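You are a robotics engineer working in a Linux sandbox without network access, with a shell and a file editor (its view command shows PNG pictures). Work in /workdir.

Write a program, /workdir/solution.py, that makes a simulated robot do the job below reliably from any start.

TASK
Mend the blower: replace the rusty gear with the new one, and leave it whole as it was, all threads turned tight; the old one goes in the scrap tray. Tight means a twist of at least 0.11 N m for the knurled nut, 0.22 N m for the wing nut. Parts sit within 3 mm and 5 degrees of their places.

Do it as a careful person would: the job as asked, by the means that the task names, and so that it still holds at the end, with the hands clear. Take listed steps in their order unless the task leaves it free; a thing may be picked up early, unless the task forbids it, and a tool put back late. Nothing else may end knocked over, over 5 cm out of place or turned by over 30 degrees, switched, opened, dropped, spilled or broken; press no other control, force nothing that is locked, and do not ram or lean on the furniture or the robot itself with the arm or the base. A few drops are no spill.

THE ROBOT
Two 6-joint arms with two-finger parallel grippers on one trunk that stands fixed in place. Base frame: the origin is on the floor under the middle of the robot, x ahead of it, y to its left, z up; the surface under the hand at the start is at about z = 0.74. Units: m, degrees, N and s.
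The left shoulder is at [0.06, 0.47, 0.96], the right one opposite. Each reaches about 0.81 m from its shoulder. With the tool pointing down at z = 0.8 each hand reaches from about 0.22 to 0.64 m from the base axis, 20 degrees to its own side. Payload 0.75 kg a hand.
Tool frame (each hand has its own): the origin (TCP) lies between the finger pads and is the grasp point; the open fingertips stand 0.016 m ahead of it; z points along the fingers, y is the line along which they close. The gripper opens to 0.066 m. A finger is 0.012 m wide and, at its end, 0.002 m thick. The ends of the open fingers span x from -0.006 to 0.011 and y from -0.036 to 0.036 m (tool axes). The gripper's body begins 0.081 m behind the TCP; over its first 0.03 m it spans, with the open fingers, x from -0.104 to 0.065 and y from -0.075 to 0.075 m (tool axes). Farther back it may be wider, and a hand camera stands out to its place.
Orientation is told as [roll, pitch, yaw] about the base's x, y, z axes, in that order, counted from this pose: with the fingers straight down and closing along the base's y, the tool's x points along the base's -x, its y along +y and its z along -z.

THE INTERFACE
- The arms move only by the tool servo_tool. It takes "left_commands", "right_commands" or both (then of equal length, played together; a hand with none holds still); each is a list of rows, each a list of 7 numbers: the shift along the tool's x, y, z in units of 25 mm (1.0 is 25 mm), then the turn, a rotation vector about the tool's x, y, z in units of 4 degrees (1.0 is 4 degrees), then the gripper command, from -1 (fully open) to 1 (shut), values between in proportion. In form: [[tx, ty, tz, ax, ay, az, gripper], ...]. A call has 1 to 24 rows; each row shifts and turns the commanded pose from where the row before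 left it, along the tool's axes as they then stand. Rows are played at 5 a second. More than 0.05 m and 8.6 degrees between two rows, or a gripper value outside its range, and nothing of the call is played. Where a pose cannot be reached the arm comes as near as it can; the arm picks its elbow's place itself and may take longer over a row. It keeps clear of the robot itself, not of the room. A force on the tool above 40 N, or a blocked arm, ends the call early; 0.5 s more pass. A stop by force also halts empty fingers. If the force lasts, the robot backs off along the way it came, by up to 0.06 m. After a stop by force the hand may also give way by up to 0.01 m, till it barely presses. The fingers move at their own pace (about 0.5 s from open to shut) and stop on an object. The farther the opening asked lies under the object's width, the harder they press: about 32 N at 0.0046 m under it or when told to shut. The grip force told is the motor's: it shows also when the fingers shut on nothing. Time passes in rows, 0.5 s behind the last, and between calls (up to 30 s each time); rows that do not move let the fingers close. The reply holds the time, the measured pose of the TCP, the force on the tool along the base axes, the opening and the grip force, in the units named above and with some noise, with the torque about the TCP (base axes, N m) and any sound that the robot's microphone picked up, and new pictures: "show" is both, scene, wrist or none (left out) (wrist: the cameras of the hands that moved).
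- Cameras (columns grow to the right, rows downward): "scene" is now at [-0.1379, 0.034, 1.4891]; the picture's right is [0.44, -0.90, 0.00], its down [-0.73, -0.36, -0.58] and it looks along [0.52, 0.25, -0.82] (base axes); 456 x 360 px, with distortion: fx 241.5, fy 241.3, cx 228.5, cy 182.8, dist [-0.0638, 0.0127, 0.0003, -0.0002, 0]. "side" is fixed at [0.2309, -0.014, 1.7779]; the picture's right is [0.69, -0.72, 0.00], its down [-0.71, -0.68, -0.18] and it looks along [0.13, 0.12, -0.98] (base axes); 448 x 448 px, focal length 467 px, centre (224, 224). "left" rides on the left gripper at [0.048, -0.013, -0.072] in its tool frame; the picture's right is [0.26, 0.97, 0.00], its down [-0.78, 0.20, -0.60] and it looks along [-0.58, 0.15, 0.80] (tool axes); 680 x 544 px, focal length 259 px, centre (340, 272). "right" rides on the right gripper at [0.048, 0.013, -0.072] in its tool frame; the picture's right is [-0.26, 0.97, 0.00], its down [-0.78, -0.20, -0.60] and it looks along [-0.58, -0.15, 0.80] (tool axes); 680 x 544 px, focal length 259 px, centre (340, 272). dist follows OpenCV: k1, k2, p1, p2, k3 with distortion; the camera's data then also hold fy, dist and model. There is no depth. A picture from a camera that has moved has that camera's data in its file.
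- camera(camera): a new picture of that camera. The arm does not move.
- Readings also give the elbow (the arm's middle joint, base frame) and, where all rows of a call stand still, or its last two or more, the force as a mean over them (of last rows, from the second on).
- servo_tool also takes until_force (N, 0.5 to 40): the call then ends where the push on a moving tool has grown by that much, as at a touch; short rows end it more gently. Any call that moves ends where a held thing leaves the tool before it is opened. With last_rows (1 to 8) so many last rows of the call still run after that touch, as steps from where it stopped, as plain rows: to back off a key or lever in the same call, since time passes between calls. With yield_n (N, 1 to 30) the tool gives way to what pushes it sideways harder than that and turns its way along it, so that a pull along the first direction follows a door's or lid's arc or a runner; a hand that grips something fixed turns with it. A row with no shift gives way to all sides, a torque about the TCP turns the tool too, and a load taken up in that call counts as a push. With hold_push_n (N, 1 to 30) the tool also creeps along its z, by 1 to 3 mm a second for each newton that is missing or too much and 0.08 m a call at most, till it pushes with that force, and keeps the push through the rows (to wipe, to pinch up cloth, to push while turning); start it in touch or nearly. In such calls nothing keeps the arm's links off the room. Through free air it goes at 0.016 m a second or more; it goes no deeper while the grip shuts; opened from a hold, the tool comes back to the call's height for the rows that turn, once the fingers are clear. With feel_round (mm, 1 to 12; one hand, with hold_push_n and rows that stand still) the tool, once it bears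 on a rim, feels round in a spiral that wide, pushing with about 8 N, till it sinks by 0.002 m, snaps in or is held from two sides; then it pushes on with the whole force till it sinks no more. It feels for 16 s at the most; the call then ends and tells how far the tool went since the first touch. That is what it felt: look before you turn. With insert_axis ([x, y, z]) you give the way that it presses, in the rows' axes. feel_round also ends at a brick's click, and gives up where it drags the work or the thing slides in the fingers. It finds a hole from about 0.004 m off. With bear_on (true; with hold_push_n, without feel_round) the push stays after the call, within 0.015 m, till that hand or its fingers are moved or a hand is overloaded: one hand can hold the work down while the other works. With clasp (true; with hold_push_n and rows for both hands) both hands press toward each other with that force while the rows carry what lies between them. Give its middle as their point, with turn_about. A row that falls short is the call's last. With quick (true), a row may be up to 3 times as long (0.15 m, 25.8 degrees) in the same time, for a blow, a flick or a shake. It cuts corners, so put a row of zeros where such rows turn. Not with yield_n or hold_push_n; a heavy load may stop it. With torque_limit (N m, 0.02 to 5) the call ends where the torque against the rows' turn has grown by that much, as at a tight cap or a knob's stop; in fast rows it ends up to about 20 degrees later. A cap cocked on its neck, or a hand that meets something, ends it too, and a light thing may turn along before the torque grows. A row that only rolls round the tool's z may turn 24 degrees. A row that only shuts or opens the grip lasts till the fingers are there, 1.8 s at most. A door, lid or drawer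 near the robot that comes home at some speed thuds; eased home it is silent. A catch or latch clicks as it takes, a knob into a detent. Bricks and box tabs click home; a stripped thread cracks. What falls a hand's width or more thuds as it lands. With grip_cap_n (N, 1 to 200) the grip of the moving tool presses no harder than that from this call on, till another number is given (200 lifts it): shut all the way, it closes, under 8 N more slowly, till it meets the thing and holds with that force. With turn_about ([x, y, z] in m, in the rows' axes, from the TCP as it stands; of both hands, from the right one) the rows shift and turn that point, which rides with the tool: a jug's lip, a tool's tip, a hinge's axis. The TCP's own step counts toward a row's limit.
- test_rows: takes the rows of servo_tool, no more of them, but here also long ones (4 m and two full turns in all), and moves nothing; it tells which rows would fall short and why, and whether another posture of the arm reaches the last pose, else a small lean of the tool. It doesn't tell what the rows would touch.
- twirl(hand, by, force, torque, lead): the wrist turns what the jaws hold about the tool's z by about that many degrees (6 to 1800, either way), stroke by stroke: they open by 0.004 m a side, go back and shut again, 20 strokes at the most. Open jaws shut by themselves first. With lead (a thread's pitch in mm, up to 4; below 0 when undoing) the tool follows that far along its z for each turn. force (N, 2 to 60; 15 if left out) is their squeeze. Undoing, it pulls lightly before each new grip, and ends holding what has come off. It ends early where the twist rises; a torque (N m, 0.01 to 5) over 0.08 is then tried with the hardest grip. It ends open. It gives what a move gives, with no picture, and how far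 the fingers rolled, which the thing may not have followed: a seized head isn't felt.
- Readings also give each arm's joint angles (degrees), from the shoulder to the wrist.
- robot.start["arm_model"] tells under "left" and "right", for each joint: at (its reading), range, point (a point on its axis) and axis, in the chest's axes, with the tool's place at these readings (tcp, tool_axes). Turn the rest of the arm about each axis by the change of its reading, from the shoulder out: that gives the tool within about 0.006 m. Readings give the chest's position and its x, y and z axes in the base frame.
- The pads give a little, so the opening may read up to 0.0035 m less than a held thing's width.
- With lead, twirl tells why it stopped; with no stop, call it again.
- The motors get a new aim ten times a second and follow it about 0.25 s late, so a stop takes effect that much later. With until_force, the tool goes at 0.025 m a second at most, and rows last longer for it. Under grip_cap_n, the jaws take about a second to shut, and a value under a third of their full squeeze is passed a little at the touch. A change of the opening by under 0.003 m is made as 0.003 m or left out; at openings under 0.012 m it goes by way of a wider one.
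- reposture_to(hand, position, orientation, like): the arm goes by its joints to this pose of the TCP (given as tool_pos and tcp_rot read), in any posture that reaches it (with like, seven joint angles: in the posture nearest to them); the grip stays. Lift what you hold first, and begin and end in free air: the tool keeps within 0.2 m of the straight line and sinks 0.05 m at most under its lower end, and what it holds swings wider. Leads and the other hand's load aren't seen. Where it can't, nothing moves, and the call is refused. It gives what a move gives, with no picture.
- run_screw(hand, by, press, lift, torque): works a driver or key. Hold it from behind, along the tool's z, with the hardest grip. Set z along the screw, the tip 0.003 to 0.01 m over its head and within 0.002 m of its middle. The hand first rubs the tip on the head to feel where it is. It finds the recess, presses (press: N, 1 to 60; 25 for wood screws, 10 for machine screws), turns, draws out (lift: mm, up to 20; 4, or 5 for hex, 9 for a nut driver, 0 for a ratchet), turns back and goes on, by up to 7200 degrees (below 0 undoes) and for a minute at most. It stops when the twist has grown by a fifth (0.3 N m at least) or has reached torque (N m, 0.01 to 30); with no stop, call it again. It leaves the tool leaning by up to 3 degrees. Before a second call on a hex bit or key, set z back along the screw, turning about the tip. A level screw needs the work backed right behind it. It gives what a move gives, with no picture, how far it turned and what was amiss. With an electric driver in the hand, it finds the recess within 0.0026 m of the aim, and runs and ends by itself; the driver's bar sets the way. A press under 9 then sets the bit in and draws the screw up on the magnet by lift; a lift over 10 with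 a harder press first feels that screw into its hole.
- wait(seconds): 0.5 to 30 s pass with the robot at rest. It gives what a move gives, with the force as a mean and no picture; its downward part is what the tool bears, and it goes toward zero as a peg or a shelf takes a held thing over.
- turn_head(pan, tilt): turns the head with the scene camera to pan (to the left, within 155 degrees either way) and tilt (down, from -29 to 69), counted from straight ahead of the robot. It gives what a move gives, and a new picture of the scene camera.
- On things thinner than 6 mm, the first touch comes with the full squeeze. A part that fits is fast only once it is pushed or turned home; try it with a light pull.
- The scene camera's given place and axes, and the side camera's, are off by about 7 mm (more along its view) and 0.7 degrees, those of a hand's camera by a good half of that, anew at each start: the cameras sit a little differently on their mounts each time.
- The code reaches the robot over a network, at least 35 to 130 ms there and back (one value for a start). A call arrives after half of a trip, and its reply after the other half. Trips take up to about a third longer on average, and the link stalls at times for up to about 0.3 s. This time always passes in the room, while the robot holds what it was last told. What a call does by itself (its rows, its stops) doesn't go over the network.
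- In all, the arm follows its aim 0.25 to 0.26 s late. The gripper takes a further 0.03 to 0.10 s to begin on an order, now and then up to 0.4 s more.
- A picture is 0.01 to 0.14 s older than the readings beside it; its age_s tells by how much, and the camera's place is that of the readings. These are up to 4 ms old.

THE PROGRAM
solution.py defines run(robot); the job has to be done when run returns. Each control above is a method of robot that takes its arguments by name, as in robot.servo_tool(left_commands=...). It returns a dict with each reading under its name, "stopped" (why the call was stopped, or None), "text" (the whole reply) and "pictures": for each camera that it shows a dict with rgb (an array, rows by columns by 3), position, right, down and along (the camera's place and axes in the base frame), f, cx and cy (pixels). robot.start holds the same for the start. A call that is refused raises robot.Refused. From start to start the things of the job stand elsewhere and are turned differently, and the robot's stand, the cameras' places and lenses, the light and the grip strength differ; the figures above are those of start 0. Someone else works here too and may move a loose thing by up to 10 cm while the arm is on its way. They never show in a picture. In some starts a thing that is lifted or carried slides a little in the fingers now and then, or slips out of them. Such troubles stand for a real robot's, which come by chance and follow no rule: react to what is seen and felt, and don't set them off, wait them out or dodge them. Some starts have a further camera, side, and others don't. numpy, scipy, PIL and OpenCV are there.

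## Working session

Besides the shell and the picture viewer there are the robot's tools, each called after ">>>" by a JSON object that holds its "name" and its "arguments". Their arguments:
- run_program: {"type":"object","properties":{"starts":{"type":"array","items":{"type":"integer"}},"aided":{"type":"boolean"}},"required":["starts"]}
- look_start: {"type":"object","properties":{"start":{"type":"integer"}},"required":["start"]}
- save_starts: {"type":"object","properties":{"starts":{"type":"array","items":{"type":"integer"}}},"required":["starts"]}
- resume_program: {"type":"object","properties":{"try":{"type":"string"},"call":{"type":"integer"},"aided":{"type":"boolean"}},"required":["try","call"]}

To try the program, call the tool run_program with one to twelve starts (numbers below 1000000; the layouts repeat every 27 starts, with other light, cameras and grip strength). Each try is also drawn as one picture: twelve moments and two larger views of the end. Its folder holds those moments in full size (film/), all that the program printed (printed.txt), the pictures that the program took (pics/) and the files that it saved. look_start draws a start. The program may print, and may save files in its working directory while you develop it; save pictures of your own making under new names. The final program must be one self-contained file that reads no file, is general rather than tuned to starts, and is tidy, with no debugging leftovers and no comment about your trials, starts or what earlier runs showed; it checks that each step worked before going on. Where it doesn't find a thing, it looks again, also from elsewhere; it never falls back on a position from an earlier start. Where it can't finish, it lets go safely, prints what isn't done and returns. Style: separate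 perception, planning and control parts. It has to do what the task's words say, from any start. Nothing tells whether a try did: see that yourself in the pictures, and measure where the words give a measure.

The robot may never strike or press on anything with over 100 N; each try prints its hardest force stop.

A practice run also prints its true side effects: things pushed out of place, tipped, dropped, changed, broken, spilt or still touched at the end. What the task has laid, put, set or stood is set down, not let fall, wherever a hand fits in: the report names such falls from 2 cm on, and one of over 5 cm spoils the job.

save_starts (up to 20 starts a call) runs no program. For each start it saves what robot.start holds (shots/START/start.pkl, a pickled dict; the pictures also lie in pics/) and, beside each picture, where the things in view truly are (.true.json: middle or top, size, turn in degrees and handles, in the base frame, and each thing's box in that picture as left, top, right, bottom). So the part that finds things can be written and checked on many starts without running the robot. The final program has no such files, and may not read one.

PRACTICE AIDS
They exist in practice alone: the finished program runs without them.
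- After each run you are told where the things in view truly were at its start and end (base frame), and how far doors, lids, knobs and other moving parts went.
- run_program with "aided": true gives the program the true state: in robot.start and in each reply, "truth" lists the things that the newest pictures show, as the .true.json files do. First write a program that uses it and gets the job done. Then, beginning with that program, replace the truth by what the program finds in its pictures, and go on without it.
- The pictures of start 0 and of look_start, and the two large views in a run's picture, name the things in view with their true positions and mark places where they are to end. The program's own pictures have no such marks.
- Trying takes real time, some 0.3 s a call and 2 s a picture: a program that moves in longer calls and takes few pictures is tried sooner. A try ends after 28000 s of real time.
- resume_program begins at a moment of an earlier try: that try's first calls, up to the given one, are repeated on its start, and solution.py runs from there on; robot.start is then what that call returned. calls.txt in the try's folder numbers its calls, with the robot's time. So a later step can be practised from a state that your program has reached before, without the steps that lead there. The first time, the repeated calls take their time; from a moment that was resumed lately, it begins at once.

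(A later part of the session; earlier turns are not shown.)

```bash
cd /workdir; cat src/00_head.py src/50_control.py
```

```text
"""Mend the forge blower: strip it down, swap the rusty gear for the new one and build it up again.

Lengths are in millimetres and angles in degrees; a pose is a 4 x 4 matrix.
The parts of this file: geometry, shapes, perception, planning, control, and the job itself.
"""
import math
from collections import namedtuple
from functools import partial
from itertools import product

import cv2
import numpy as np
from scipy.ndimage import distance_transform_edt
from scipy.spatial import ConvexHull
from scipy.spatial.transform import Rotation


# ======================================================================================
# Geometry
# ======================================================================================

UP = np.array([0.0, 0.0, 1.0])
TOOL_DOWN = np.diag([-1.0, 1.0, -1.0])


def pose(position=(0, 0, 0), rotation=None):
    out = np.eye(4)
    out[:3, 3] = position
    if rotation is not None:
        out[:3, :3] = rotation
    return out


def turn(vector):
    return Rotation.from_rotvec(np.asarray(vector, float), degrees=True).as_matrix()


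def turn_vector(rotation):
    return Rotation.from_matrix(rotation[:3, :3]).as_rotvec(degrees=True)


def upright(x, y, z, yaw=0.0):
    return pose((x, y, z), turn((0, 0, yaw)))


def inverse(frame):
    return pose(-frame[:3, :3].T @ frame[:3, 3], frame[:3, :3].T)


def apply(frame, points):
    return np.asarray(points, float) @ frame[:3, :3].T + frame[:3, 3]


def nudged(frame, step):
    """The frame shifted by step[:3] and turned about its own origin by step[3:], in its parent's axes."""
    return pose(frame[:3, 3] + step[:3], turn(step[3:]) @ frame[:3, :3])


def difference(frame, reference):
    """The step that nudges the reference into the frame."""
    return np.r_[frame[:3, 3] - reference[:3, 3], turn_vector(frame[:3, :3] @ reference[:3, :3].T)]


def yaw_of(frame):
    return math.degrees(math.atan2(frame[1, 0] - frame[0, 1], frame[0, 0] + frame[1, 1]))


def tool_at(position, heading):
    """The pose of a tool that points straight down."""
    return pose(position, turn((0, 0, heading)) @ TOOL_DOWN)


def heading_of(tool):
    return yaw_of(tool[:3, :3] @ TOOL_DOWN)


def raised(frame, height):
    return pose(frame[:3, 3] + UP * height, frame[:3, :3])


def tilt_of(frame):
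    return math.degrees(math.acos(np.clip(frame[2, 2], -1, 1)))


def wrap(angle, period=360.0):
    return (angle + period / 2) % period - period / 2


def unit(vectors):
    vectors = np.asarray(vectors, float)
    return vectors / np.maximum(np.linalg.norm(vectors, axis=-1, keepdims=True), 1e-12)


def norm(vector):
    return float(np.linalg.norm(vector))


def ring(radius, count, centre=(0, 0), start=0.0):
    angles = np.radians(start + np.arange(count) * 360.0 / count)
    return np.c_[np.cos(angles), np.sin(angles)] * radius + centre


def rectangle(x0, x1, y0, y1):
    return np.array([[x0, y0], [x1, y0], [x1, y1], [x0, y1]], float)


def at_height(outline, z):
    return np.c_[outline, np.full(len(outline), float(z))]


# ======================================================================================
# Control
# ======================================================================================

class Trouble(Exception):
    """A step did not work."""


class Arm:
    """One arm. Poses given to it are true poses of the tool; it makes up for offsets and joint friction."""

    def __init__(self, robot, side):
        self.robot, self.side, self.chain = robot, side, Chain(robot.start, side)
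        self.calibration, self.load, self.gap, self.aim_known = None, None, FULL_OPENING, False
        self.senses, self.home = np.zeros(6), tool_at(self.chain.shoulder * (0, 1, 0) + (330, 0, 1070), 0)
        self.read(robot.start)
        self.aim = self.joints

    def read(self, reply):
        def reading(name):
            return np.asarray(reply[f'{self.side}_{name}'], float)

        rotation = Rotation.from_euler('xyz', reading('tcp_rot'), degrees=True).as_matrix() @ TOOL_DOWN
        self.told = pose(reading('tool_pos') * 1000, rotation)
        self.joints = self.chain.solve(self.told, reading('joint angles')[Chain.JOINTS])
        self.force, self.torque = reading('wrist_force'), reading('wrist_torque')
        self.opening, self.squeeze = 1000 * float(reading('opening')), float(reading('finger_force'))
        self.reply = reply
        frame, slopes = self.chain.motion(self.joints)
        wrist = apply(frame, self.chain.wrist)
        self.moments = (np.degrees(slopes[:3]).T + np.cross(slopes[3:].T, wrist - frame[:3, 3]))[:3] @ self.force / 1000
        self.reach = norm((wrist - self.chain.shoulder)[:2]) / 1000

    @property
    def push(self):
        """The downward push of the tool in newtons, beyond the friction of a sinking shoulder."""
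        return -(self.moments[1] + 0.6) / self.reach - 1.5

    @property
    def pull(self):
        """The upward pull, beyond the friction of a rising shoulder."""
        return (self.moments[1] - 1.1) / self.reach - 3.2

    @property
    def tool(self):
        return self.calibration.tool(self.joints)

    @property
    def tip(self):
        """The point that is steered, as a pose in the tool's frame: the foot of the load, if there is one."""
        return pose(self.load.place[:3, 3]) if self.load else np.eye(4)

    @property
    def swivel(self):
        return -self.chain.roll_sign * self.joints[5]

    @property
    def stop(self):
        """Why the last call was stopped; empty if it was not."""
        return self.reply['stopped'] or ''

    def heading_for(self, point, swivel):
        """The heading of the tool over a point at which the wrist is rolled so far."""
        heading = self.chain.bearing(point)
        return heading + swivel + self.chain.roll_sign * self.joints_for(tool_at(point, heading))[5]

    def joints_for(self, tool):
        joints = self.calibration.joints_for(tool, self.chain.guess(tool))
        joints[5] = wrap(joints[5])
        return joints

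    def leads(self, joints, senses):
        """How far the aim of each joint has to lead it for it to turn in these senses (-1 to 1)."""
        reach = norm((apply(self.chain.forward(joints), self.chain.wrist) - self.chain.shoulder)[:2]) / 1000
        forward = np.array([0.14, 0.35 - 1.3 * reach, 0.1, 0.1, 0.3, 0.15])
        backward = np.array([-0.15, -0.45 - 4.0 * reach, -0.75, -0.1, -0.2, -0.2])
        return (forward + backward) / 2 + senses * (forward - backward) / 2

    def reposture(self, told):
        """Goes through free air to a pose as the readings tell it, by a call that makes the commanded pose known."""
        angles = Rotation.from_matrix(told[:3, :3] @ TOOL_DOWN).as_euler('xyz', degrees=True)
        like = np.insert(self.chain.solve(told, self.joints * (1, 1, 1, 1, 1, told is not self.home)), 2, 0)
        self.read(self.robot.reposture_to(hand=self.side, position=(told[:3, 3] / 1000).tolist(),
                                          orientation=angles.tolist(), like=like.tolist()))
        self.aim, self.aim_known = self.chain.solve(told, self.joints), not self.stop

    def play(self, aims, **options):
        """Plays one row for each aim (six joint angles). False if the robot stopped short."""
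        for first in range(0, len(aims), 24):
            rows, last = [], self.chain.forward(self.aim)
            for aim in aims[first:first + 24]:
                following = self.chain.forward(aim)
                step, last = inverse(last) @ following, following
                rows.append([*(step[:3, 3] / 25), *(turn_vector(step) / 4), 1 - 2 * self.gap / FULL_OPENING])
            self.read(self.robot.servo_tool(**{f'{self.side}_commands': np.array(rows).tolist()}, **options))
            if self.stop or 'out of reach' in self.reply['text']:
                self.aim, self.aim_known = self.joints, False
                return False
            self.aim = aims[first:first + 24][-1]
        return True

    def ramp(self, first, aim, shift=30.0, angle=7.5):
        """Aims that lead from the first to this one, with the tool on a straight line."""
        change = aim - first
        start, *_, end = frames = [self.chain.forward(first + share * change) for share in np.linspace(0, 1, 7)]
        swing = 6 * max(norm(difference(*pair)[3:]) for pair in zip(frames, frames[1:]))
        count = max(1, math.ceil(max(norm(end[:3, 3] - start[:3, 3]) / shift, swing / angle)))
        aims = []
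        for share in np.arange(1, count) / count:
            guess = first + share * change
            position = start[:3, 3] + share * (end[:3, 3] - start[:3, 3])
            aims.append(self.chain.solve(pose(position, self.chain.forward(guess)[:3, :3]), guess))
        return aims + [aim]

    def step(self, target):
        """One short move toward the target. Sideways errors are taken up by the stiff joints alone."""
        frame, slopes = self.chain.motion(self.joints, self.tip)
        error = difference(self.chain.forward(self.joints_for(target)) @ self.tip, frame)
        outward = unit(np.r_[(frame[:3, 3] - self.chain.shoulder)[:2], 0])
        error[:3] -= 0.3 * (error[:3] @ outward) * outward
        wanted = np.zeros(6)
        wanted[2] = np.linalg.solve(slopes, error * (0, 0, 1, 0, 0, 0))[2] * np.clip((self.joints[2] - 40) / 15, 0, 1)
        wanted[[0, 1, 4]] = np.linalg.solve(slopes[:3, [0, 1, 4]], error[:3] - slopes[:3, 2] * wanted[2])
        wanted *= min(1.0, 8 / max(np.abs(wanted).max(), 1e-9))
        wanted[5] = (error[5] - slopes[5] @ wanted) / slopes[5, 5]
        lead = self.aim - self.joints
        turning = np.abs(wanted) > (0.03, 0.12, 0.25, np.inf, np.inf, 0.3)
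        senses = np.where(turning, np.sign(wanted), self.senses)
        edge = self.leads(self.joints, senses * (0.6, 0.75, 0.7, 0, 0, 1))
        jumps = turning & ((senses != self.senses) | (np.arange(6) == 0)) & (senses * (edge - lead) > 0)
        if jumps[1]:
            lead[4] = self.leads(self.joints, -0.7 * senses[1])[4]
        lead[jumps], self.senses = edge[jumps], senses
        wanted[5] *= turning[5]
        start, pan = self.joints + lead, self.joints[0]
        done = self.play((self.ramp(self.aim, start) if jumps[1] else []) + self.ramp(start, start + wanted, 8, 6))
        if not self.aim_known and abs(self.joints[0] - pan) > 0.1:
            self.aim = np.r_[self.joints[0] + self.leads(self.joints, np.sign(self.joints[0] - pan))[0], self.aim[1:]]
        return done

    def miss(self, target):
        return difference(target @ self.tip, self.tool @ self.tip)

    def travel(self, target, shift=30.0):
        """Moves on a straight line, by so many millimetres a row; it ends within a few of the target."""
        goal = self.joints_for(self.chain.reachable(target, self.tip))
        if (goal < self.chain.limits[:, 0] - 2).any() or (goal > self.chain.limits[:, 1] + 2).any():
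            raise Trouble(f'the {self.side} arm cannot reach where it should go')
        self.senses = np.where(np.abs(goal - self.joints) > 0.4, np.sign(goal - self.joints), 0)
        start = self.joints + self.leads(self.joints, self.senses)
        if not self.play(self.ramp(self.aim, start) + self.ramp(start, goal + self.leads(goal, self.senses), shift)):
            raise Trouble(f'the {self.side} arm was stopped on its way')

    def rise(self, height, shift=10.0):
        self.travel(raised(self.tool, height), shift)

    def settle(self, target, tolerance, slack=1.0):
        """Steps until the tool is within tolerance of the target sideways, and within slack in height."""
        for _ in range(8):
            miss = self.miss(target)
            if norm(miss[:2]) < tolerance and abs(miss[2]) < slack and abs(miss[5]) < 1.5 * tolerance:
                return True
            if self.push > 12:
                break
            self.step(target if abs(miss[2]) > slack / 2 else raised(target, -miss[2]))
        return False

    def lower(self, target, beyond=0.0, force=5.0, stride=2.5):
        """Sinks to the target in ever shorter steps, and so far beyond it. False if something bears the tool before."""
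        for _ in range(50):
            height = -self.miss(target)[2]
            if height < 0.7 - beyond:
                return True
            if not self.step(raised(target, max(height - max(0.45 * height, stride), -beyond))):
                return False
            if self.push > force * (1 if height + self.miss(target)[2] < 0.5 else 2):
                return False
        return False

    def lift(self, height, force=5.0, stride=2.5):
        """Rises in short steps. False if something holds the tool back."""
        target = raised(self.tool, height)
        for _ in range(30):
            left = self.miss(target)[2]
            if left < 1.5:
                return True
            if not self.step(raised(target, min(0.0, stride - left))):
                return False
            if self.pull > force and left - self.miss(target)[2] < 0.5:
                return False
        return False

    def ease(self, push=None):
        """Takes the strain off the joints, or leaves only a downward push of so many newtons."""
        self.senses = np.zeros(6)
        lead = self.leads(self.joints, self.senses)
        if push is not None:
            lead[1:3] = self.leads(self.joints, np.array([0, 1, 0, 0, 0, 0]))[1:3] + push * self.reach * np.array([0.21, 0.05])
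        self.play(self.ramp(self.aim, self.joints + lead))

    def feel_round(self):
        """Circles under a light push until a load that bears on a rim slips in, and pushes it on."""
        self.ease(2)
        self.play([self.aim] * 2, hold_push_n=2, feel_round=3)
        self.aim, self.aim_known = self.joints, False
        self.ease()

    def spin(self, swivel, rate=24.0, **options):
        """Rolls the wrist alone, by so many degrees a row. False if it was stopped."""
        change = np.r_[np.zeros(5), -self.chain.roll_sign * swivel - self.aim[5]]
        count = max(1, math.ceil(abs(change[5]) / rate + 1e-6))
        return self.play([self.aim + change * row / count for row in range(1, count + 1)], **options)

    def grip(self, gap):
        self.gap = float(np.clip(gap, 0, FULL_OPENING))
        self.play([self.aim] * 2)
```

```bash
cd /workdir; cat src/55_skills.py
```

```text
class Fitter:
    """Finds, picks, sets down and mounts parts, with one arm at a time."""

    def __init__(self, robot):
        self.robot, self.parts, self.table = robot, job_parts(), TableMap()
        self.arms = [Arm(robot, side) for side in ('left', 'right')]
        self.arm, self.housing, self.fallen, self.pinches_tried = None, None, None, []

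    @property
    def held(self):
        return self.arm.load

    def frame(self, part):
        return part.frame(self.arm.calibration)

    def obstacles(self, but=None):
        return obstacle_points(self.arm.calibration, self.parts.values(), self.table, but)

    def look(self):
        picture = Picture(self.robot.camera(camera=self.arm.side)['pictures'][self.arm.side])
        return View(self.arm, picture, list(self.parts.values()))

    def watch(self):
        """A view of the blower, from which the hand's place beside it has been learnt."""
        for _ in range(2):
            if (view := self.look()).sight_housing():
                self.housing = self.arm.calibration.housing
                return view
        raise Trouble('the blower is not where it was')

    def survey(self):
        """Clears the head camera's view and looks with it for the blower, the new gear and the tray."""
        for arm in self.arms:
            arm.reposture(arm.home)
        blower = [(HOUSING, np.eye(4))] + [(part.shape, part.place) for part in self.parts.values() if part.mounted]
        for pan, tilt in ((5, 55), (35, 55), (-30, 55), (5, 40)):
            picture = Picture(self.robot.turn_head(pan=pan, tilt=tilt)['pictures']['scene'])
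            if self.housing is None:
                self.housing = spot(picture, blower, 360, 8)
            missing = [part for part in self.parts.values() if part.place is None]
            for part in missing if self.housing is not None else []:
                part.place = spot(picture, [(part.shape, np.eye(4))], part.period, 6,
                                  [(shape, self.housing @ place) for shape, place in blower])
            if self.housing is not None and all(part.place is not None for part in missing):
                break
        if self.housing is None:
            raise Trouble('the blower was not found')

    def use(self, arm):
        """Lets this arm take over; the other one goes home."""
        if arm is not self.arm:
            if self.arm:
                self.go_home()
            self.arm = arm
        if arm.calibration is None:
            self.calibrate()

    def go_home(self):
        if self.arm.calibration:
            self.carry(self.arm.home)
        self.arm.reposture(self.arm.home)

    def calibrate(self):
        """Learns the working arm's errors from its fingers and the blower, and maps its side of the table."""
        arm = self.arm
        arm.grip(FULL_OPENING)
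        picture = Picture(self.robot.camera(camera=arm.side)['pictures'][arm.side])
        arm.calibration = Calibration(arm.chain, inverse(arm.told) @ picture.told, self.housing)
        views = [View(arm, picture, list(self.parts.values()))]
        fingers_seen, sightings = views[0].sight_fingers(), 0
        for height, swivel in ((300, 0), (250, 55), (230, -45), (215, 10), (280, -80), (260, 90), (240, -15)):
            arm.travel(vantage(arm.chain, arm.calibration.housing[:3, 3], height if sightings else 300, swivel))
            views.append(self.look())
            fingers_seen = fingers_seen or views[-1].sight_fingers()
            sightings += views[-1].sight_housing()
            if sightings == 4:
                break
        if sightings < 3 or not fingers_seen:
            arm.calibration = None
            raise Trouble(f'the {arm.side} hand camera could not make out the blower and the fingers')
        self.housing = arm.calibration.housing
        for view in views:
            self.table.update(view)

    def cruise(self):
        """The height at which the hand and its load clear everything on the table."""
        corners = apply(self.held.place, self.held.shape.corners) if self.held else np.zeros((1, 3))
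        hang = (np.linalg.norm(corners, axis=1) if self.held and self.held.tipped else corners[:, 2]).max()
        return TABLE_TOP + (HANDLE_TOP if self.parts['crank'].mounted else POST_TOP) + 25 + max(hang, FINGERTIP)

    def go_up(self):
        """Rises into free air."""
        arm = self.arm
        if arm.tool[2, 3] < self.cruise() - 8:
            arm.rise(self.cruise() - arm.tool[2, 3], 20)
        if not arm.aim_known:
            arm.reposture(arm.told)

    def carry(self, target):
        """Goes up, across and down to the target."""
        arm, cruise = self.arm, self.cruise()
        if norm(arm.miss(target)[:2]) > 30 or norm(arm.miss(target)[3:]) > 20:
            self.go_up()
            if target[2, 3] < cruise - 4:
                arm.travel(raised(target, cruise - target[2, 3]))
        arm.travel(target, 20)
        self.check_hold()

    def check_hold(self):
        """Notices that the held part has left the fingers, or that they have come to hold it by a thinner place."""
        arm, part = self.arm, self.held
        if not part or arm.opening > max(part.width - 5, 2):
            return
        arm.grip(0)
        x, y, z = apply(inverse(arm.calibration.housing) @ arm.tool, (0, 0, FINGERTIP))
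        if arm.opening > 2 and (math.hypot(x, y) > 130 or z > POST_TOP + 5):
            part.width, part.tipped = arm.opening, True
            raise Trouble(f'the {part.name} has slid in the fingers')
        frame, self.fallen = self.frame(part), part
        self.release(upright(*frame[:2, 3], TABLE_TOP, yaw_of(frame)))
        raise Trouble(f'the {part.name} slipped out of the fingers')

    def hover(self, point, heights, swivels):
        """A view of a point from the best of these heights over the table and swivels."""
        arm, obstacles = self.arm, self.obstacles()
        self.carry(max((vantage(arm.chain, point, height, swivel) for height in heights for swivel in swivels),
                       key=lambda tool: merit(arm, tool, FULL_OPENING, obstacles) + 30 * shows_well(tool, point) - tool[2, 3] / 12))
        return self.look()

    def look_closely(self, part, reach):
        """Hovers over a loose part's place; true if it is seen there. A tipped one is looked at from two sides."""
        if not part.tipped:
            heights = (130, 170, 215) if part.grip else (190, 215)
            return self.hover(part.place[:3, 3], heights, range(-150, 151, 30)).sight_loose(part, reach)
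        point = apply(part.place, part.middle)
        point[2] = ground(point, self.housing)
        views = [self.hover(point, (135, 175, 215), swivels) for swivels in ((-50, -80, -110), (50, 80, 110))]
        return Recogniser(views, part).recognise(point)

    def find(self, part):
        """Looks for a loose part where it was last seen, from higher up, and then all over this arm's side."""
        chain, last, misses = self.arm.chain, part.place, []

        def allowed(points):
            fresh = np.all([np.linalg.norm(points[:, :2] - miss, axis=1) > 20 for miss in misses], axis=0)
            by_blower = np.linalg.norm(points[:, :2] - self.housing[:2, 3], axis=1) < 150
            return fresh & (by_blower | (self.table.distance(points) < part.radius + 15))

        self.arm.grip(0 if self.held else FULL_OPENING)
        if last is not None and not part.tipped and self.look_closely(part, 24):
            return True
        near = [vantage(chain, last[:3, 3], 240, swivel) for swivel in (-70, 70, 0)] if last is not None else []
        for index, tool in enumerate(near + lookouts(chain)):
            self.carry(tool)
            self.table.update(view := self.look())
            centre, reach = (last[:3, 3], 130 + 80 * part.tipped) if index < len(near) else (apply(tool, (-40, 0, 0)), 280)
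            if view.search(part, centre, reach, allowed):
                misses.append(apply(part.place, part.middle)[:2])
                if self.look_closely(part, 30):
                    return True
            part.place = last
        return False

    def locate(self, part, arm):
        """Finds a loose part, and ends with an arm that reaches it: the given one, if that does."""
        def order():
            point = (self.housing if part.place is None else part.place)[:3, 3]
            return sorted(self.arms, key=lambda other: max(other.chain.distance(point), FAR_REACH) - (other is arm))

        for seeker in order():
            self.use(seeker)
            if self.find(part):
                break
        else:
            part.tipped = bool(part.holds)
            raise Trouble(f'the {part.name} was not found')
        if order()[0] is not self.arm:
            self.use(order()[0])
            if not self.find(part):
                raise Trouble(f'the {part.name} was not found again')

    def sight(self, part):
        """Looks at a part that is about to be gripped, or has just been let go."""
        if part.tipped:
            found = self.look().sight(part, 2, 2.5, (5, 5, 5))
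        elif not part.mounted:
            found = self.look().sight_loose(part, 8)
        elif part is self.parts['crank']:
            turns = [(0, tilt, yaw) for tilt in (0, 3, 6) for yaw in range(-12, 13, 3)]
            part.place = upright(*part.place[:3, 3], yaw_of(part.place))
            found = self.watch().sight(part, (0.8, 0.8, 1.5), 3, turns=turns)
        else:
            found = self.watch().sight(part, (0.5, 0.5, 2), 2) or part is self.parts['rusty']
        if not found:
            raise Trouble(f'the {part.name} is not where it was')

    def close_in(self, part, target, gap, height):
        """Brings the open fingers down round a part from that height, looking at it on the way; target gives their pose."""
        arm = self.arm
        arm.grip(gap)
        self.carry(raised(target(), height))
        self.sight(part)
        arm.lower(raised(target(), 4))
        self.sight(part)
        arm.lower(target())
        arm.settle(target(), 0.8, 1.3)
        if norm(arm.miss(target())[:3]) > 3:
            raise Trouble(f'the hand did not get down to the {part.name}')

    def grasp(self, part):
        """Takes an upright part by its usual grip."""
        heading = choose_grip(self.arm, part, self.obstacles(part))
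        self.close_in(part, lambda: self.arm.chain.reachable(grip_pose(part, self.frame(part), heading)), part.grip.gap, 35)
        self.close_on(part)
        self.take(part)

    def pinch(self, part):
        """Takes a tipped part by whichever of its holds serves best."""
        pinch = choose_pinch(self.arm, part, self.obstacles(part), self.pinches_tried)
        if pinch is None:
            raise Trouble(f'the {part.name} lies where the fingers cannot take it')
        self.pinches_tried.append(pinch.tool)
        planned = apply(part.place, pinch.point)
        height = apply(part.place, part.shape.corners)[:, 2].max() - planned[2] + 25
        self.close_in(part, lambda: pose(apply(part.place, pinch.point) - planned) @ pinch.tool, pinch.gap, height)
        self.arm.grip(0)
        if self.arm.opening < 2:
            raise Trouble(f'the fingers missed the {part.name}')
        self.take(part, pinch.point)

    def close_on(self, part):
        self.arm.grip(0)
        if abs(self.arm.opening - part.grip.width) > 2.5:
            part.tipped = not part.mounted
            raise Trouble(f'the fingers did not close on the {part.name} as they should')

    def take(self, part, point=None):
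        """Notes that the fingers hold a part, with this point of it (else that of its usual grip) midway between them."""
        place = inverse(self.arm.tool) @ self.frame(part)
        place[1, 3] -= apply(place, (0, 0, part.grip.z - 12) if point is None else point)[1]
        part.place, part.width, part.holder, part.mounted, self.arm.load = place, self.arm.opening, self.arm, False, part

    def release(self, place, mounted=False):
        self.held.place, self.held.mounted, self.held.holder, self.arm.load = place, mounted, None, None

    def release_on_pins(self):
        """Notes that the held part stays on its pins, at the height and turn that it has now."""
        place = inverse(self.arm.calibration.housing) @ self.frame(self.held)
        self.release(upright(*self.held.seat[:2, 3], place[2, 3], yaw_of(place)), True)

    def sight_held(self, view):
        self.check_hold()
        if not view.sight_held(self.held) and not self.look().sight_held(self.held):
            raise Trouble(f'the {self.held.name} cannot be made out in the fingers')

    def stand_up(self, part, arm):
        """Finds a loose part. While it lies tipped, it is picked up and set down as upright as the hand can lean."""
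        for _ in range(5):
            self.locate(part, arm)
            if not part.tipped:
                return
            self.pinch(part)
            self.arm.rise(15, 5)
            self.park(arm)
        raise Trouble(f'the {part.name} cannot be stood up')

    def fetch(self, part, arm):
        """Gets a loose part straight into this arm's fingers, if need be by setting it down nearer first."""
        for _ in range(3):
            self.stand_up(part, arm)
            self.grasp(part)
            self.arm.rise(15, 5)
            self.sight_held(self.look())
            if self.arm is arm and tilt_of(TOOL_DOWN @ part.place[:3, :3]) < 4:
                return
            self.park(arm)
        raise Trouble(f'the {part.name} does not sit straight in the fingers')

    def pull_off(self):
        """Lifts the held part off its pins. False if it sticks."""
        arm, part = self.arm, self.held
        free = TABLE_TOP + part.gates[0] + 6
        if not arm.lift(5, 16):
            return False
        arm.rise(max(free + 10 - self.frame(part)[2, 3], 0), 5)
        self.check_hold()
        return arm.lift(free - self.frame(part)[2, 3], 16)

    def take_off(self, part):
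        self.grasp(part)
        if not self.pull_off():
            raise Trouble(f'the {part.name} does not come off')

    def let_go(self, on_pins=False):
        """Opens the fingers round the held part where it stands, and lifts them clear."""
        arm, part = self.arm, self.held
        arm.ease()
        if on_pins:
            self.release_on_pins()
        else:
            self.release(upright(*self.frame(part)[:3, 3], yaw_of(self.frame(part))))
        arm.grip(FULL_OPENING if part.tipped else part.grip.gap)
        arm.rise(35)

    def set_down(self, frame):
        """Stands the held part at a pose, feeling for the ground."""
        arm, part = self.arm, self.held
        margin = 35 if part.tipped else 20
        self.carry(raised(frame @ inverse(part.place), margin))
        self.look().sight_held(part)
        self.check_hold()
        lowest, floor = (apply(at, part.shape.corners)[:, 2].min() for at in (self.frame(part), frame))
        target = raised(arm.tool, floor - lowest)
        if arm.lower(target, margin - 6) or arm.miss(target)[2] < -12 and not part.tipped:
            part.tipped = True
            raise Trouble(f'the {part.name} did not come to stand')
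        self.check_hold()
        part.tipped |= tilt_of(self.frame(part)) > 12
        self.let_go()
        if not part.tipped:
            self.look().sight_loose(part)

    def park(self, taker=None):
        """Puts the held part on a bare spot of the table, from where the taker (an arm) can pick it up."""
        arm, part = self.arm, self.held
        self.go_up()
        self.check_hold()
        if not self.look().sight_held(part) or tilt_of(TOOL_DOWN @ part.place[:3, :3]) > 30:
            part.tipped = True
        for _ in range(4):
            frame = choose_parking(arm, taker or arm, part, self.table, self.obstacles())
            if frame is None:
                break
            above = frame @ inverse(part.place)
            self.carry(raised(above, self.cruise() - above[2, 3]))
            self.table.update(self.look())
            room = self.table.room(self.obstacles())
            if spare_room(self.table, room, part, apply(frame, [part.middle]), np.array([yaw_of(frame)]))[0] > 5:
                return self.set_down(frame)
        raise Trouble(f'there is no room on the table for the {part.name}')

    def over_seat(self, goal, height):
        """The tool's pose with the held part over its goal (in the housing's frame), at a height above the table."""
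        return self.arm.calibration.housing @ raised(goal, height - goal[2, 3]) @ inverse(self.held.place)

    def straighten(self, goal, height):
        """Leans the tool so that a part that has swung in the fingers stands upright again."""
        if tilt_of(TOOL_DOWN @ self.held.place[:3, :3]) > 9:
            raise Trouble(f'the {self.held.name} has swung round in the fingers')
        if tilt_of(self.frame(self.held)) > 2.5:
            self.arm.travel(self.over_seat(goal, height), 5)

    def line_up(self, goal, height):
        """Brings the held part over its pins, checked by a picture taken there."""
        self.straighten(goal, max(self.height(self.held), height + 3))
        self.arm.lower(self.over_seat(goal, height))
        for _ in range(3):
            self.sight_held(self.watch())
            miss = self.arm.miss(self.over_seat(goal, height))
            if norm(miss[:2]) < 0.5 and abs(miss[5]) * self.held.radius < 35:
                break
            self.arm.settle(self.over_seat(goal, height), 0.35, 4)

    def come_over(self, goal):
        """Carries the held part to above its pins, upright."""
        for height in (22, 10):
            self.carry(self.over_seat(goal, self.held.gates[0] + height))
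            self.sight_held(self.watch())

    def height(self, part, x=0.0):
        """How high above the table a part's foot is, at a place along it."""
        return apply(self.frame(part), (x, 0, 0))[2] - self.arm.calibration.housing[2, 3]

    def past(self, gate):
        """Whether the held part has gone well over the pins that end at this height."""
        pins = [POST_X] if gate > STUD_TOP else STUD_XS
        holes = np.subtract(pins, BRIDGE_X) if self.held is self.parts['bridge'] else [0]
        return max(self.height(self.held, x) for x in holes) < gate - 2.5

    def pass_gate(self, goal, gate):
        """Lowers the held part past the top of a pin. Where it bears on that, it is lifted and tried again beside
        it; a part that goes on a single pin feels round first."""
        arm, part = self.arm, self.held
        for offset in SEARCH_OFFSETS:
            aside = pose((*offset, 0)) @ goal
            self.line_up(aside, gate + 3.5)
            passed = arm.lower(self.over_seat(aside, gate - 5), 0, 4, 2)
            if not passed and part is not self.parts['bridge']:
                arm.feel_round()
            self.sight_held(self.watch())
            if self.past(gate):
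                return self.straighten(goal, self.height(part))
            arm.lift(gate + 5 - self.height(part), 16)
        raise Trouble(f'the {part.name} does not go onto its pins')

    def put_on(self, part, fitting_turn=0.0):
        """Lowers the held part over its pins onto its seat. It goes on turned by the fitting turn, and is turned back."""
        arm, housing, seat = self.arm, self.arm.calibration.housing, part.seat[2, 3]
        final = inverse(housing) @ choose_yaw(arm, part, housing @ part.seat, self.obstacles())
        goal = final @ upright(0, 0, 0, fitting_turn)
        self.come_over(goal)
        for gate in part.gates[len(part.gates) > 1:]:
            self.pass_gate(goal, gate)
        if self.height(part) > seat + 16:
            arm.travel(self.over_seat(goal, seat + 12), 5)
        arm.lower(self.over_seat(goal, seat), 5)
        if abs(fitting_turn) > 1:
            arm.spin(arm.swivel - fitting_turn, 4)
        self.sight_held(self.watch())
        if self.height(part) > seat + 2.5:
            raise Trouble(f'the {part.name} does not go down onto its seat')
        self.let_go(True)
        self.sight(part)

    def square_turn(self, arm):
        """Looks closely at the mounted wheel, and gives the angle at which its square stands."""
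        self.use(arm)
        wheel = self.parts['wheel']
        point = apply(self.frame(wheel), (0, 0, wheel.grip.z + 45))
        arm.grip(FULL_OPENING)
        self.carry(tool_at(point, arm.chain.bearing(point) + np.clip(arm.swivel, -150, 150)))
        self.sight(wheel)
        return wrap(yaw_of(wheel.place), 90)

    def recover(self):
        """Leaves the hand empty and in free air, and finds a part that has fallen."""
        arm = self.arm
        if arm is None or arm.calibration is None:
            return
        try:
            self.check_hold()
        except Trouble as trouble:
            print(f'Trouble: {trouble}.')
        if part := self.held:
            place = inverse(arm.calibration.housing) @ self.frame(part)
            on_pins = norm((place - part.seat)[:2, 3]) < 8 and place[2, 3] < part.gates[0] + 2
            if on_pins and not self.pull_off():
                self.let_go(True)
            else:
                self.park()
        arm.grip(max(arm.gap, arm.opening + 12 * (arm.gap == 0)))
        self.go_up()
        if self.fallen:
            self.find_fallen(self.fallen)
            self.fallen = None

    def find_fallen(self, part):
        """Looks for a part that has slipped out of the fingers, first on its pins; anywhere else it is stood up."""
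        last, seat = part.place, apply(self.arm.calibration.housing, part.seat[:3, 3])
        if norm(last[:2, 3] - seat[:2]) < 30:
            self.arm.grip(FULL_OPENING)
            self.carry(vantage(self.arm.chain, seat, self.cruise() - TABLE_TOP, np.clip(self.arm.swivel, -150, 150)))
            view, yaw = self.watch(), yaw_of(last) - yaw_of(self.arm.calibration.housing)
            part.place = upright(*part.seat[:2, 3], part.seat[2, 3] + 7 * bool(part.tight), yaw)
            part.mounted, part.tipped = True, False
            turns = [(0, 0, angle) for angle in range(-45, 46, 5)] if part.period else [(0, 0, 0)]
            if view.sight(part, (0.5, 0.5, 2), 3, (0, 0, 6), turns):
                return
            part.place, part.mounted = last, False
        part.tipped = True
        self.stand_up(part, self.arm)
```

```bash
cd /workdir; cat src/57_nuts.py src/60_job.py; cat dev/h.py
```

```text
class NutFitter(Fitter):
    """Also runs nuts off and on. A wing nut is turned by its ears, and pinched only where it is nearly loose."""

    EAR_SLACK = {1: 36.0, -1: 50.0}

    def sight_nut(self, nut):
        """Learns how far up its stud a nut is, and where its ears stand."""
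        view, expected = self.watch(), nut.place
        turns = [(0, 0, angle) for angle in range(-90, 90, 6)] if nut.period else [(0, 0, 0)]
        if not view.sight(nut, (0.5, 0.5, 1.0), (0.5, 0.5, 5), turns=turns):
            raise Trouble(f'the {nut.name} is not on its thread')
        seen = nut.place
        nut.place = upright(*nut.seat[:2, 3], (expected[2, 3] + seen[2, 3]) / 2, yaw_of(seen))
        nut.unwound += wrap(yaw_of(seen) - yaw_of(expected), 180) if nut.period else 0.0

    def come_to_nut(self, nut):
        self.arm.grip(nut.grip.gap)
        point = apply(self.frame(nut), (0, 0, 50))
        if norm((self.arm.tool[:3, 3] - point)[:2]) > 5:
            self.carry(tool_at(point, self.arm.chain.bearing(point)))
            self.sight_nut(nut)

    def approach_nut(self, nut, sense, pinch):
        """Brings the open fingers round a nut, with the wrist rolled back for a stroke in this sense."""
        arm, start = self.arm, -sense * SWIVEL_LIMIT

        def target(height):
            return arm.chain.reachable(tool_at(apply(self.frame(nut), (0, 0, height)), heading_of(arm.tool)))

        def astride():
            return start + sense * (sense * (arm.swivel + yaw_of(self.frame(nut)) - heading_of(arm.tool) - start) % 180)

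        arm.grip(nut.grip.gap if pinch else 26)
        if nut.period:
            arm.travel(target(48), 12)
            for _ in range(3):
                arm.spin(astride())
                self.sight_nut(nut)
                if abs(wrap(astride() - arm.swivel, 180)) < (6 if pinch else 15):
                    break
        else:
            arm.spin(start)
            self.sight_nut(nut)
        if pinch:
            arm.lower(target(nut.grip.z))
            arm.settle(target(nut.grip.z), 0.8, 1.3)
        else:
            arm.travel(target(28), 8)
            arm.settle(target(26), 1.5, 3)
        if norm(arm.miss(target(nut.grip.z if pinch else 26))[:3]) > (3 if pinch else 5):
            raise Trouble(f'the hand did not get down to the {nut.name}')

    def turn_nut(self, nut, swivel, slack=0.0, **options):
        """Rolls the wrist to this swivel; the nut follows after the slack. False if the wrist was stopped."""
        before = self.arm.swivel
        done = self.arm.spin(swivel, **options)
        angle = math.copysign(max(abs(self.arm.swivel - before) - slack, 0), swivel - before)
        nut.place, nut.unwound = nut.place @ upright(0, 0, angle / 360 * THREAD_PITCH, angle), nut.unwound + angle
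        return done

    def stroke(self, nut, sense, pinch, **options):
        """Turns a nut as far as the wrist rolls, counter-clockwise for sense 1. False if the wrist was stopped."""
        self.approach_nut(nut, sense, pinch)
        if pinch:
            self.close_on(nut)
        self.arm.ease()
        ahead = sense * wrap(yaw_of(self.frame(nut)) - heading_of(self.arm.tool), 180)
        return self.turn_nut(nut, sense * SWIVEL_LIMIT, 0 if pinch else self.EAR_SLACK[sense] + ahead, **options)

    def leave_ears(self, sense):
        self.arm.spin(self.arm.swivel - 20 * sense)

    def unscrew(self, nut):
        """Ends with the nut in the fingers."""
        arm = self.arm
        self.come_to_nut(nut)
        for _ in range(24):
            pinch = not nut.period or nut.unwound > 4.6 * 360
            self.stroke(nut, 1, pinch)
            if not pinch:
                self.leave_ears(1)
            elif nut.unwound > 5.8 * 360:
                place = nut.place
                self.take(nut)
                free = arm.lift(10, 4, 1.5)
                self.check_hold()
                if free and self.look().sight_held(nut):
                    return
                arm.ease()
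                self.release(place, True)
        raise Trouble(f'the {nut.name} does not come off')

    def start_nut(self, nut):
        """Sets the held nut on its stud and turns it until a light pull shows that the thread has caught."""
        arm, housing = self.arm, self.arm.calibration.housing
        heading = arm.heading_for(apply(housing @ nut.seat, (0, 0, 30)), SWIVEL_LIMIT - 2)
        goal = nut.seat @ upright(0, 0, 0, heading - heading_of(arm.tool) + yaw_of(self.frame(nut)) - yaw_of(housing))
        for offset in SEARCH_OFFSETS[:5]:
            self.come_over(goal)
            self.line_up(goal, nut.gates[0] + 3)
            arm.lower(pose((*offset, 0)) @ self.over_seat(goal, nut.seat[2, 3] + 7), 4, 4, 1.5)
            arm.ease(4)
            turned = arm.spin(-SWIVEL_LIMIT, torque_limit=nut.tight)
            caught = not arm.lift(6, 4, 1.5)
            self.check_hold()
            if caught:
                arm.ease()
            if caught and turned:
                return self.release_on_pins()
            arm.spin(SWIVEL_LIMIT - 2)
        raise Trouble(f'the {nut.name} does not catch its thread')

    def tighten(self, nut):
        """Turns on in small steps until the wrist bears twice the twist that counts as tight, beyond its friction."""
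        arm = self.arm
        while arm.swivel > -SWIVEL_LIMIT:
            self.turn_nut(nut, -arm.chain.roll_sign * arm.aim[5] - 2)
            if arm.torque[2] > 2 * nut.tight + 0.08:
                return True
            if arm.stop:
                break
        return False

    def screw_down(self, nut):
        """Runs a started nut down its thread and tightens it."""
        arm, pinch = self.arm, not nut.period
        self.come_to_nut(nut)
        for _ in range(24):
            near = nut.place[2, 3] - nut.seat[2, 3] < 2.2
            tight = not self.stroke(nut, -1, pinch, rate=8 if near else 24, torque_limit=nut.tight) and self.tighten(nut)
            if not pinch:
                self.leave_ears(-1)
            if tight:
                arm.grip(nut.grip.gap)
                arm.rise(30)
                self.sight_nut(nut)
                if nut.place[2, 3] - nut.seat[2, 3] > 2:
                    raise Trouble(f'the {nut.name} has seized above its seat')
                return
        raise Trouble(f'the {nut.name} does not get tight')


# ======================================================================================
# The job
# ======================================================================================

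class Job:
    """The steps in their order. Each one starts from whatever state an earlier attempt has left."""

    ATTEMPTS = 5

    def __init__(self, robot):
        self.robot, self.fitter = robot, NutFitter(robot)
        self.parts = parts = self.fitter.parts
        stack = [parts[key] for key in ('knurl', 'crank', 'inner', 'outer', 'bridge', 'wheel')]
        self.steps = [('find the blower', self.fitter.survey)]
        self.steps += [(f'take off the {part.name}', partial(self.strip, part)) for part in stack + [parts['rusty']]]
        self.steps += [(f'put on the {part.name}', partial(self.fasten if part.tight else self.build, part))
                       for part in [parts['new']] + stack[::-1]]
        self.steps += [('put the rusty gear in the scrap tray', self.scrap), ('clear the hands', self.fitter.go_home)]

    def arm_for(self, part):
        return choose_arm(self.fitter.arms, self.fitter.housing, part)

    def strip(self, part):
        fitter, tray = self.fitter, self.parts['tray']
        if not part.mounted:
            return
        fitter.use(self.arm_for(part))
        if part.tight:
            fitter.unscrew(part)
        else:
            fitter.take_off(part)
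        fitter.park(self.arm_for(tray) if part is self.parts['rusty'] else None)

    def seated(self, part):
        """Whether a part was last seen well within the distance and the angle allowed from its seat."""
        miss = difference(part.place, part.seat)
        return part.mounted and norm(miss[:3]) < 2.6 and (part.period < 360 or abs(miss[5]) < 3)

    def build(self, part):
        fitter, arm = self.fitter, self.arm_for(part)
        if part.mounted and not self.seated(part):
            fitter.use(arm)
            fitter.take_off(part)
            fitter.park()
        if not part.mounted:
            fitting_turn = fitter.square_turn(arm) if part is self.parts['crank'] else 0.0
            fitter.fetch(part, arm)
            fitter.put_on(part, fitting_turn)
        if not self.seated(part):
            raise Trouble(f'the {part.name} is not on its seat')

    def fasten(self, nut):
        fitter, arm = self.fitter, self.arm_for(nut)
        if not nut.mounted:
            fitter.fetch(nut, arm)
            fitter.start_nut(nut)
        fitter.use(arm)
        fitter.screw_down(nut)

    def scrap(self):
        fitter, gear, tray = self.fitter, self.parts['rusty'], self.parts['tray']
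        fitter.locate(tray, self.arm_for(tray))
        if not lies_in_tray(gear, tray):
            fitter.fetch(gear, fitter.arm)
            if not fitter.find(tray):
                raise Trouble('the scrap tray is gone')
            fitter.set_down(choose_yaw(fitter.arm, gear, raised(tray.place, TRAY_FLOOR), fitter.obstacles()))
        if not (fitter.look_closely(tray, 14) and lies_in_tray(gear, tray) and fitter.look().sight_loose(gear)):
            raise Trouble('the rusty gear is not in the scrap tray')

    def attempt(self, step):
        """Tries a step until it works. False if it does not."""
        for attempt in range(self.ATTEMPTS):
            try:
                if attempt:
                    self.fitter.recover()
                step()
                return True
            except (Trouble, self.robot.Refused, np.linalg.LinAlgError) as trouble:
                print(f'Trouble: {trouble}.')
        return False

    def give_up(self):
        """Sets down what the hand holds and withdraws it."""
        self.fitter.fallen = None
        if self.fitter.arm:
            self.attempt(self.fitter.recover)
            self.attempt(self.fitter.go_home)

    def run(self):
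        while self.steps and self.attempt(self.steps[0][1]):
            print(f'Done: {self.steps.pop(0)[0]}.')
        if self.steps:
            self.give_up()
            print('Not done: ' + '; '.join(name for name, _ in self.steps) + '.')


def run(robot):
    Job(robot).run()


# ---- development harness ----
import pickle, time, os, traceback
np.set_printoptions(precision=2, suppress=True, linewidth=200)
import builtins
TRACE = open('trace.txt', 'w'); PLAYS = []
def print(*a, **k):
    builtins.print(*a, file=TRACE, flush=True)
    if a and str(a[0]).startswith(('Trouble', 'Not done', 'Traceback', 'RESULT')): builtins.print(*a)
LOG, DEV = [], dict(calls=0, f=None, quiet=False, truth=None)
class Proxy:
    def __init__(s, robot): s._r = robot; s.start = robot.start; s.Refused = robot.Refused; s.last = robot.start
    def __getattr__(s, name):
        def call(**kw):
            DEV['calls'] += 1
            r = getattr(s._r, name)(**kw); s.last = r if 'time_s' in r else s.last
            if r.get('truth') is not None and name == 'camera': DEV['truth'] = r['truth']
            if name == 'servo_tool':
                ex = [l for l in r['text'].split('\n') if not l.startswith(('left_', 'right_', 'chest', 'head', 'time', 'ok')) and l.strip()]
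                ex = [l for l in ex if not l.startswith(('left joints', 'right joints', 'stops so far', 'stopped in'))]
                if r['stopped'] or ex: print('   [%d]' % DEV['calls'], (r['stopped'] or '')[:110], ex)
            return r
        return call
def hframe(f, T): return difference(inverse(f.arm.calibration.housing) @ T, np.eye(4))
def where(f):
    A = f.arm
    return 'tool %s sw %.0f lean %.1f op %.1f push %.1f Tz %.2f' % (hframe(f, A.tool)[:3].round(1), A.swivel, 180 - tilt_of(A.tool), A.opening, A.push, A.torque[2])
def truth(name):
    t = DEV['truth']; t = t if isinstance(t, list) else (t or {}).get('things', [])
    return [(x.get('centre'), x.get('yaw'), x.get('tilt'), x.get('foot_top_z')) for x in t if x['name'] == name]
def wrap_method(cls, name, after=None, before=None):
    old = getattr(cls, name)
    def new(self, *a, **k):
        if before: before(self, *a, **k)
        t = time.process_time(); r = old(self, *a, **k)
        if after: after(self, r, time.process_time() - t, *a, **k)
        return r
    setattr(cls, name, new)
def log_view(v):
    c = v.calibration
    ok, jpg = cv2.imencode('.png', v.picture.rgb.astype(np.uint8))
    v.index = len(LOG)
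    LOG.append(dict(call=DEV['calls'], png=jpg, lens=(v.picture.focal, v.picture.centre), side=v.arm.side, housing=v.housing, tool=v.tool, base=v.base, opening=v.opening, truth=DEV['truth'],
                    parts={k: v.carrier(p) @ p.place for k, p in DEV['f'].parts.items() if p.place is not None}, tipped=[k for k, p in DEV['f'].parts.items() if p.tipped], held=[k for k, p in DEV['f'].parts.items() if p.holder]))
def relog(v):
    e = LOG[v.index]; e.update(housing=v.housing, tool=v.tool, base=v.base, parts={k: v.carrier(p) @ p.place for k, p in DEV['f'].parts.items() if p.place is not None})
wrap_method(View, '__init__', lambda v, r, t, *a: log_view(v))
def a_fit_housing(v, fit, t, doubt):
    d = difference(fit.pose, v.housing); R = v.housing[:3, :3].T
    print('   #%d housing doubt %g sup %.2f len %d' % (v.index, doubt, fit.support, fit.length), (R @ d[:3]).round(1), (R @ d[3:]).round(1), 'cpu %.1f' % t)
wrap_method(View, 'fit_housing', a_fit_housing)
wrap_method(View, 'sight_housing', lambda v, r, t: relog(v))
def a_fit_part(v, fit, t, part, guess, prior): DEV.setdefault('fits', []).append(fit)
wrap_method(View, 'fit_part', a_fit_part)
def b_sight(v, part, *a, **k): DEV['fits'] = []; DEV['was'] = v.carrier(part) @ part.place
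def a_sight(v, r, t, part, *a, **k):
    relog(v); fit = max(DEV['fits'], key=lambda fit: fit.length * fit.support)
    d = difference(fit.pose, DEV['was']); R = fit.pose[:3, :3].T; h = inverse(v.housing) @ fit.pose
    print('   #%d %s%s%s sup %.2f len %d col %.2f d' % (v.index, part.name, ' (held)' if part.holder else '', '' if r else ' REJECTED', fit.support, fit.length, v.match(part, [fit.pose], np.zeros((1, 3)))[0]), (R @ d[:3]).round(1), (R @ d[3:]).round(1), 'at', h[:3, 3].round(1), 'yaw %.1f tilt %.1f' % (yaw_of(h), tilt_of(h)))
wrap_method(View, 'best_fit', a_sight, b_sight)
wrap_method(View, 'search', lambda v, r, t, part, *a: (relog(v), print('   #%d search' % v.index, part.name, r, '%.2f' % DEV['score'], part.place[:2, 3] if r else '', 'cpu %.1f' % t)))
_best_match = best_match
def best_match(*a, **k):
    r = _best_match(*a, **k); DEV['score'] = r[0]; return r
def a_move(name):
    def after(A, r, t, target, *a, **k):
        n = DEV['calls'] - DEV['c0'][name]
        if A.calibration is not None and not DEV['quiet']: print('    %s %s n=%d miss' % (name, r, n), A.miss(target)[[0, 1, 2, 5]].round(1), where(DEV['f']))
    def before(A, *a, **k): DEV.setdefault('c0', {})[name] = DEV['calls']
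    wrap_method(Arm, name, after, before)
for n in ('lower', 'settle'): a_move(n)
wrap_method(Arm, 'lift', lambda A, r, t, *a, **k: print('    lift', r, where(DEV['f'])))
def announce(cls, name):
    wrap_method(cls, name, before=lambda f, *a, **k: print(' %s' % name, *[getattr(x, 'name', getattr(x, 'side', x)) for x in a if not isinstance(x, np.ndarray)], '[call %d t %.0f]' % (DEV['calls'], f.robot.last['time_s'])))
for n in ('calibrate', 'find', 'grasp', 'park', 'put_on', 'pass_gate', 'recover', 'find_fallen', 'pinch', 'set_down'): announce(Fitter, n)
for n in ('start_nut', 'screw_down', 'unscrew', 'tighten'): announce(NutFitter, n)
wrap_method(NutFitter, 'turn_nut', lambda f, r, t, nut, *a, **k: print('  unwound %.0f' % nut.unwound, where(f), 'z %.1f' % hframe(f, f.frame(nut))[2]))
wrap_method(Arm, 'grip', lambda A, r, t, gap: gap == 0 and print('    grip %.1f sq %.1f' % (A.opening, A.squeeze)))
def near_truth(part, frame):
    c = apply(frame, part.middle); t = sorted(truth('wing nut' if 'wing' in part.name else part.name), key=lambda x: norm(np.array(x[0]) * 1000 - c))
    return 'true: off %s tilt %s' % ((np.array(t[0][0]) * 1000 - c).round(), t[0][2]) if t else 'no truth'
def a_rfit(R, r, t, frame): DEV['rfits'].append(r)
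wrap_method(Recogniser, 'fit', a_rfit)
def a_rec(R, r, t, point):
    for v, _ in R.views: relog(v)
    if not DEV['rfits']: return print('   recognise: nothing')
    s, frame, good = max(DEV['rfits'], key=lambda fit: fit[0])
    print('   #%d recognise' % R.views[1][0].index, R.part.name, r, 'score %.1f tilt %.0f at' % (s, tilt_of(frame)), apply(frame, R.part.middle).round(), near_truth(R.part, frame), 'cpu %.0f' % t)
wrap_method(Recogniser, 'recognise', a_rec, lambda R, point: DEV.update(rfits=[]))
_choose_pinch = choose_pinch
def choose_pinch(arm, part, obstacles, tried):
    p = _choose_pinch(arm, part, obstacles, tried)
    if p:
        place = inverse(p.tool) @ part.place; T = stance(part, place)
        print('   plan point', p.point.round(), 'gap %d lean %d put %d resid %d q' % (p.gap, 180 - tilt_of(p.tool), 180 - tilt_of(T), tilt_of(T @ place)), arm.joints_for(p.tool).round())
    return p
wrap_method(Fitter, 'let_go', before=lambda f, on_pins=False: f.held.tipped and print('   letting go tilt %.0f' % tilt_of(f.frame(f.held)), where(f), near_truth(f.held, f.frame(f.held))))
def flush():
    pickle.dump(LOG, open('log.pkl', 'wb')); pickle.dump(PLAYS, open('plays.pkl', 'wb'))
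def save(f, name):
    d = dict(calls=DEV['calls'], model=f.robot.start['arm_model'], chest=f.robot.start['chest position'], housing=f.housing, arm=f.arm and f.arm.side, table=(f.table.bare, f.table.leaflet),
             arms={A.side: dict(aim=A.aim, known=A.aim_known, gap=A.gap, senses=A.senses, cal=A.calibration and {k: v for k, v in A.calibration.__dict__.items() if k != 'chain'}) for A in f.arms},
             parts={k: (p.place, p.mounted, p.holder and p.holder.side) for k, p in f.parts.items()}, unwound={k: p.unwound for k, p in f.parts.items()}, tipped={k: (p.tipped, p.width) for k, p in f.parts.items()}, left=DEV.get('job') and len(DEV['job'].steps), fallen=[k for k, p in f.parts.items() if p is f.fallen], extra={k: v for k, v in f.__dict__.items() if isinstance(v, (int, float))})
    pickle.dump(d, open(name + '.state', 'wb')); print('SAVED', name, 'call', DEV['calls'], 't', f.robot.last['time_s'])
def make(robot, state=None):
    R = Proxy(robot)
    if state:
        d = pickle.load(open(state, 'rb')); R.start = dict(R.start); R.start['arm_model'] = d['model']; R.start['chest position'] = d['chest']; DEV['calls'] = d['calls']
    job = DEV['job'] = Job(R); DEV['f'] = f = job.fitter
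    if state:
        arms = {A.side: A for A in f.arms}; f.housing, f.arm = d['housing'], arms.get(d['arm']); f.table.bare, f.table.leaflet = d['table']; f.__dict__.update(d['extra'])
        for s, a in d['arms'].items():
            A = arms[s]; A.aim, A.gap, A.senses, A.aim_known = a['aim'], a['gap'], a['senses'], a.get('known', True)
            if a['cal']: A.calibration = Calibration(A.chain, np.eye(4), np.eye(4)); A.calibration.__dict__.update(a['cal'])
        for k, (place, mounted, holder) in d['parts'].items():
            k = k.split()[0]; p = f.parts[k]; p.unwound = d.get('unwound', {}).get(k, 0); p.place, p.mounted, p.holder = place, mounted, arms.get(holder)
            p.tipped, p.width = d.get('tipped', {}).get(k, (False, p.grip.width if p.grip else 0))
            if holder: arms[holder].load = p
        if d.get('left'): job.steps = job.steps[-d['left']:]
        for k in d.get('fallen', []): f.fallen = f.parts[k]
    return f
def guarded(body):
    def run(robot):
        try: body(robot)
        except Exception: print(traceback.format_exc()); save(DEV['f'], 'fail')
        flush()
    return run
def trace_steps():
    def before(A, aims, **k): DEV['j0'] = A.joints.copy(); DEV['a0'] = A.aim.copy(); DEV['t0'] = A.tool
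    def after(A, r, t, aims, **k):
        print('      n%d daim' % len(aims), (aims[-1] - DEV['a0']).round(2), 'dq', (A.joints - DEV['j0']).round(2), 'lead', (A.aim - A.joints).round(2), 'push %.1f' % A.push)
    wrap_method(Arm, 'play', after, before)
_attempt = Job.attempt
def attempt(job, step):
    if job.steps and step is job.steps[0][1]: save(job.fitter, 's%02d' % (17 - len(job.steps)))
    return _attempt(job, step)
Job.attempt = attempt
def b_recover(f): DEV['n'] = DEV.get('n', 0) + 1; save(f, 't%02d' % DEV['n']); flush()
wrap_method(Fitter, 'recover', before=b_recover)
wrap_method(Fitter, 'survey', lambda f, r, t: print(' survey', f.housing[:2, 3], '%.0f' % yaw_of(f.housing), {k: p.place is not None and p.place[:2, 3] for k, p in f.parts.items() if not p.mounted}, 'cpu %.1f' % t))
def b_play(A, aims, **k): DEV['p0'] = (A.aim.copy(), A.joints.copy())
def a_play(A, r, t, aims, **k):
    PLAYS.append(dict(call=DEV['calls'], side=A.side, aim0=DEV['p0'][0], q0=DEV['p0'][1], aims=np.array(aims), q=A.joints.copy(), force=A.force, torque=A.torque, ok=r, opt=k, load=A.load and A.load.name,
                      by=[fr.name for fr in traceback.extract_stack(limit=7) if fr.name != 'new']))
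wrap_method(Arm, 'play', a_play, b_play)
```

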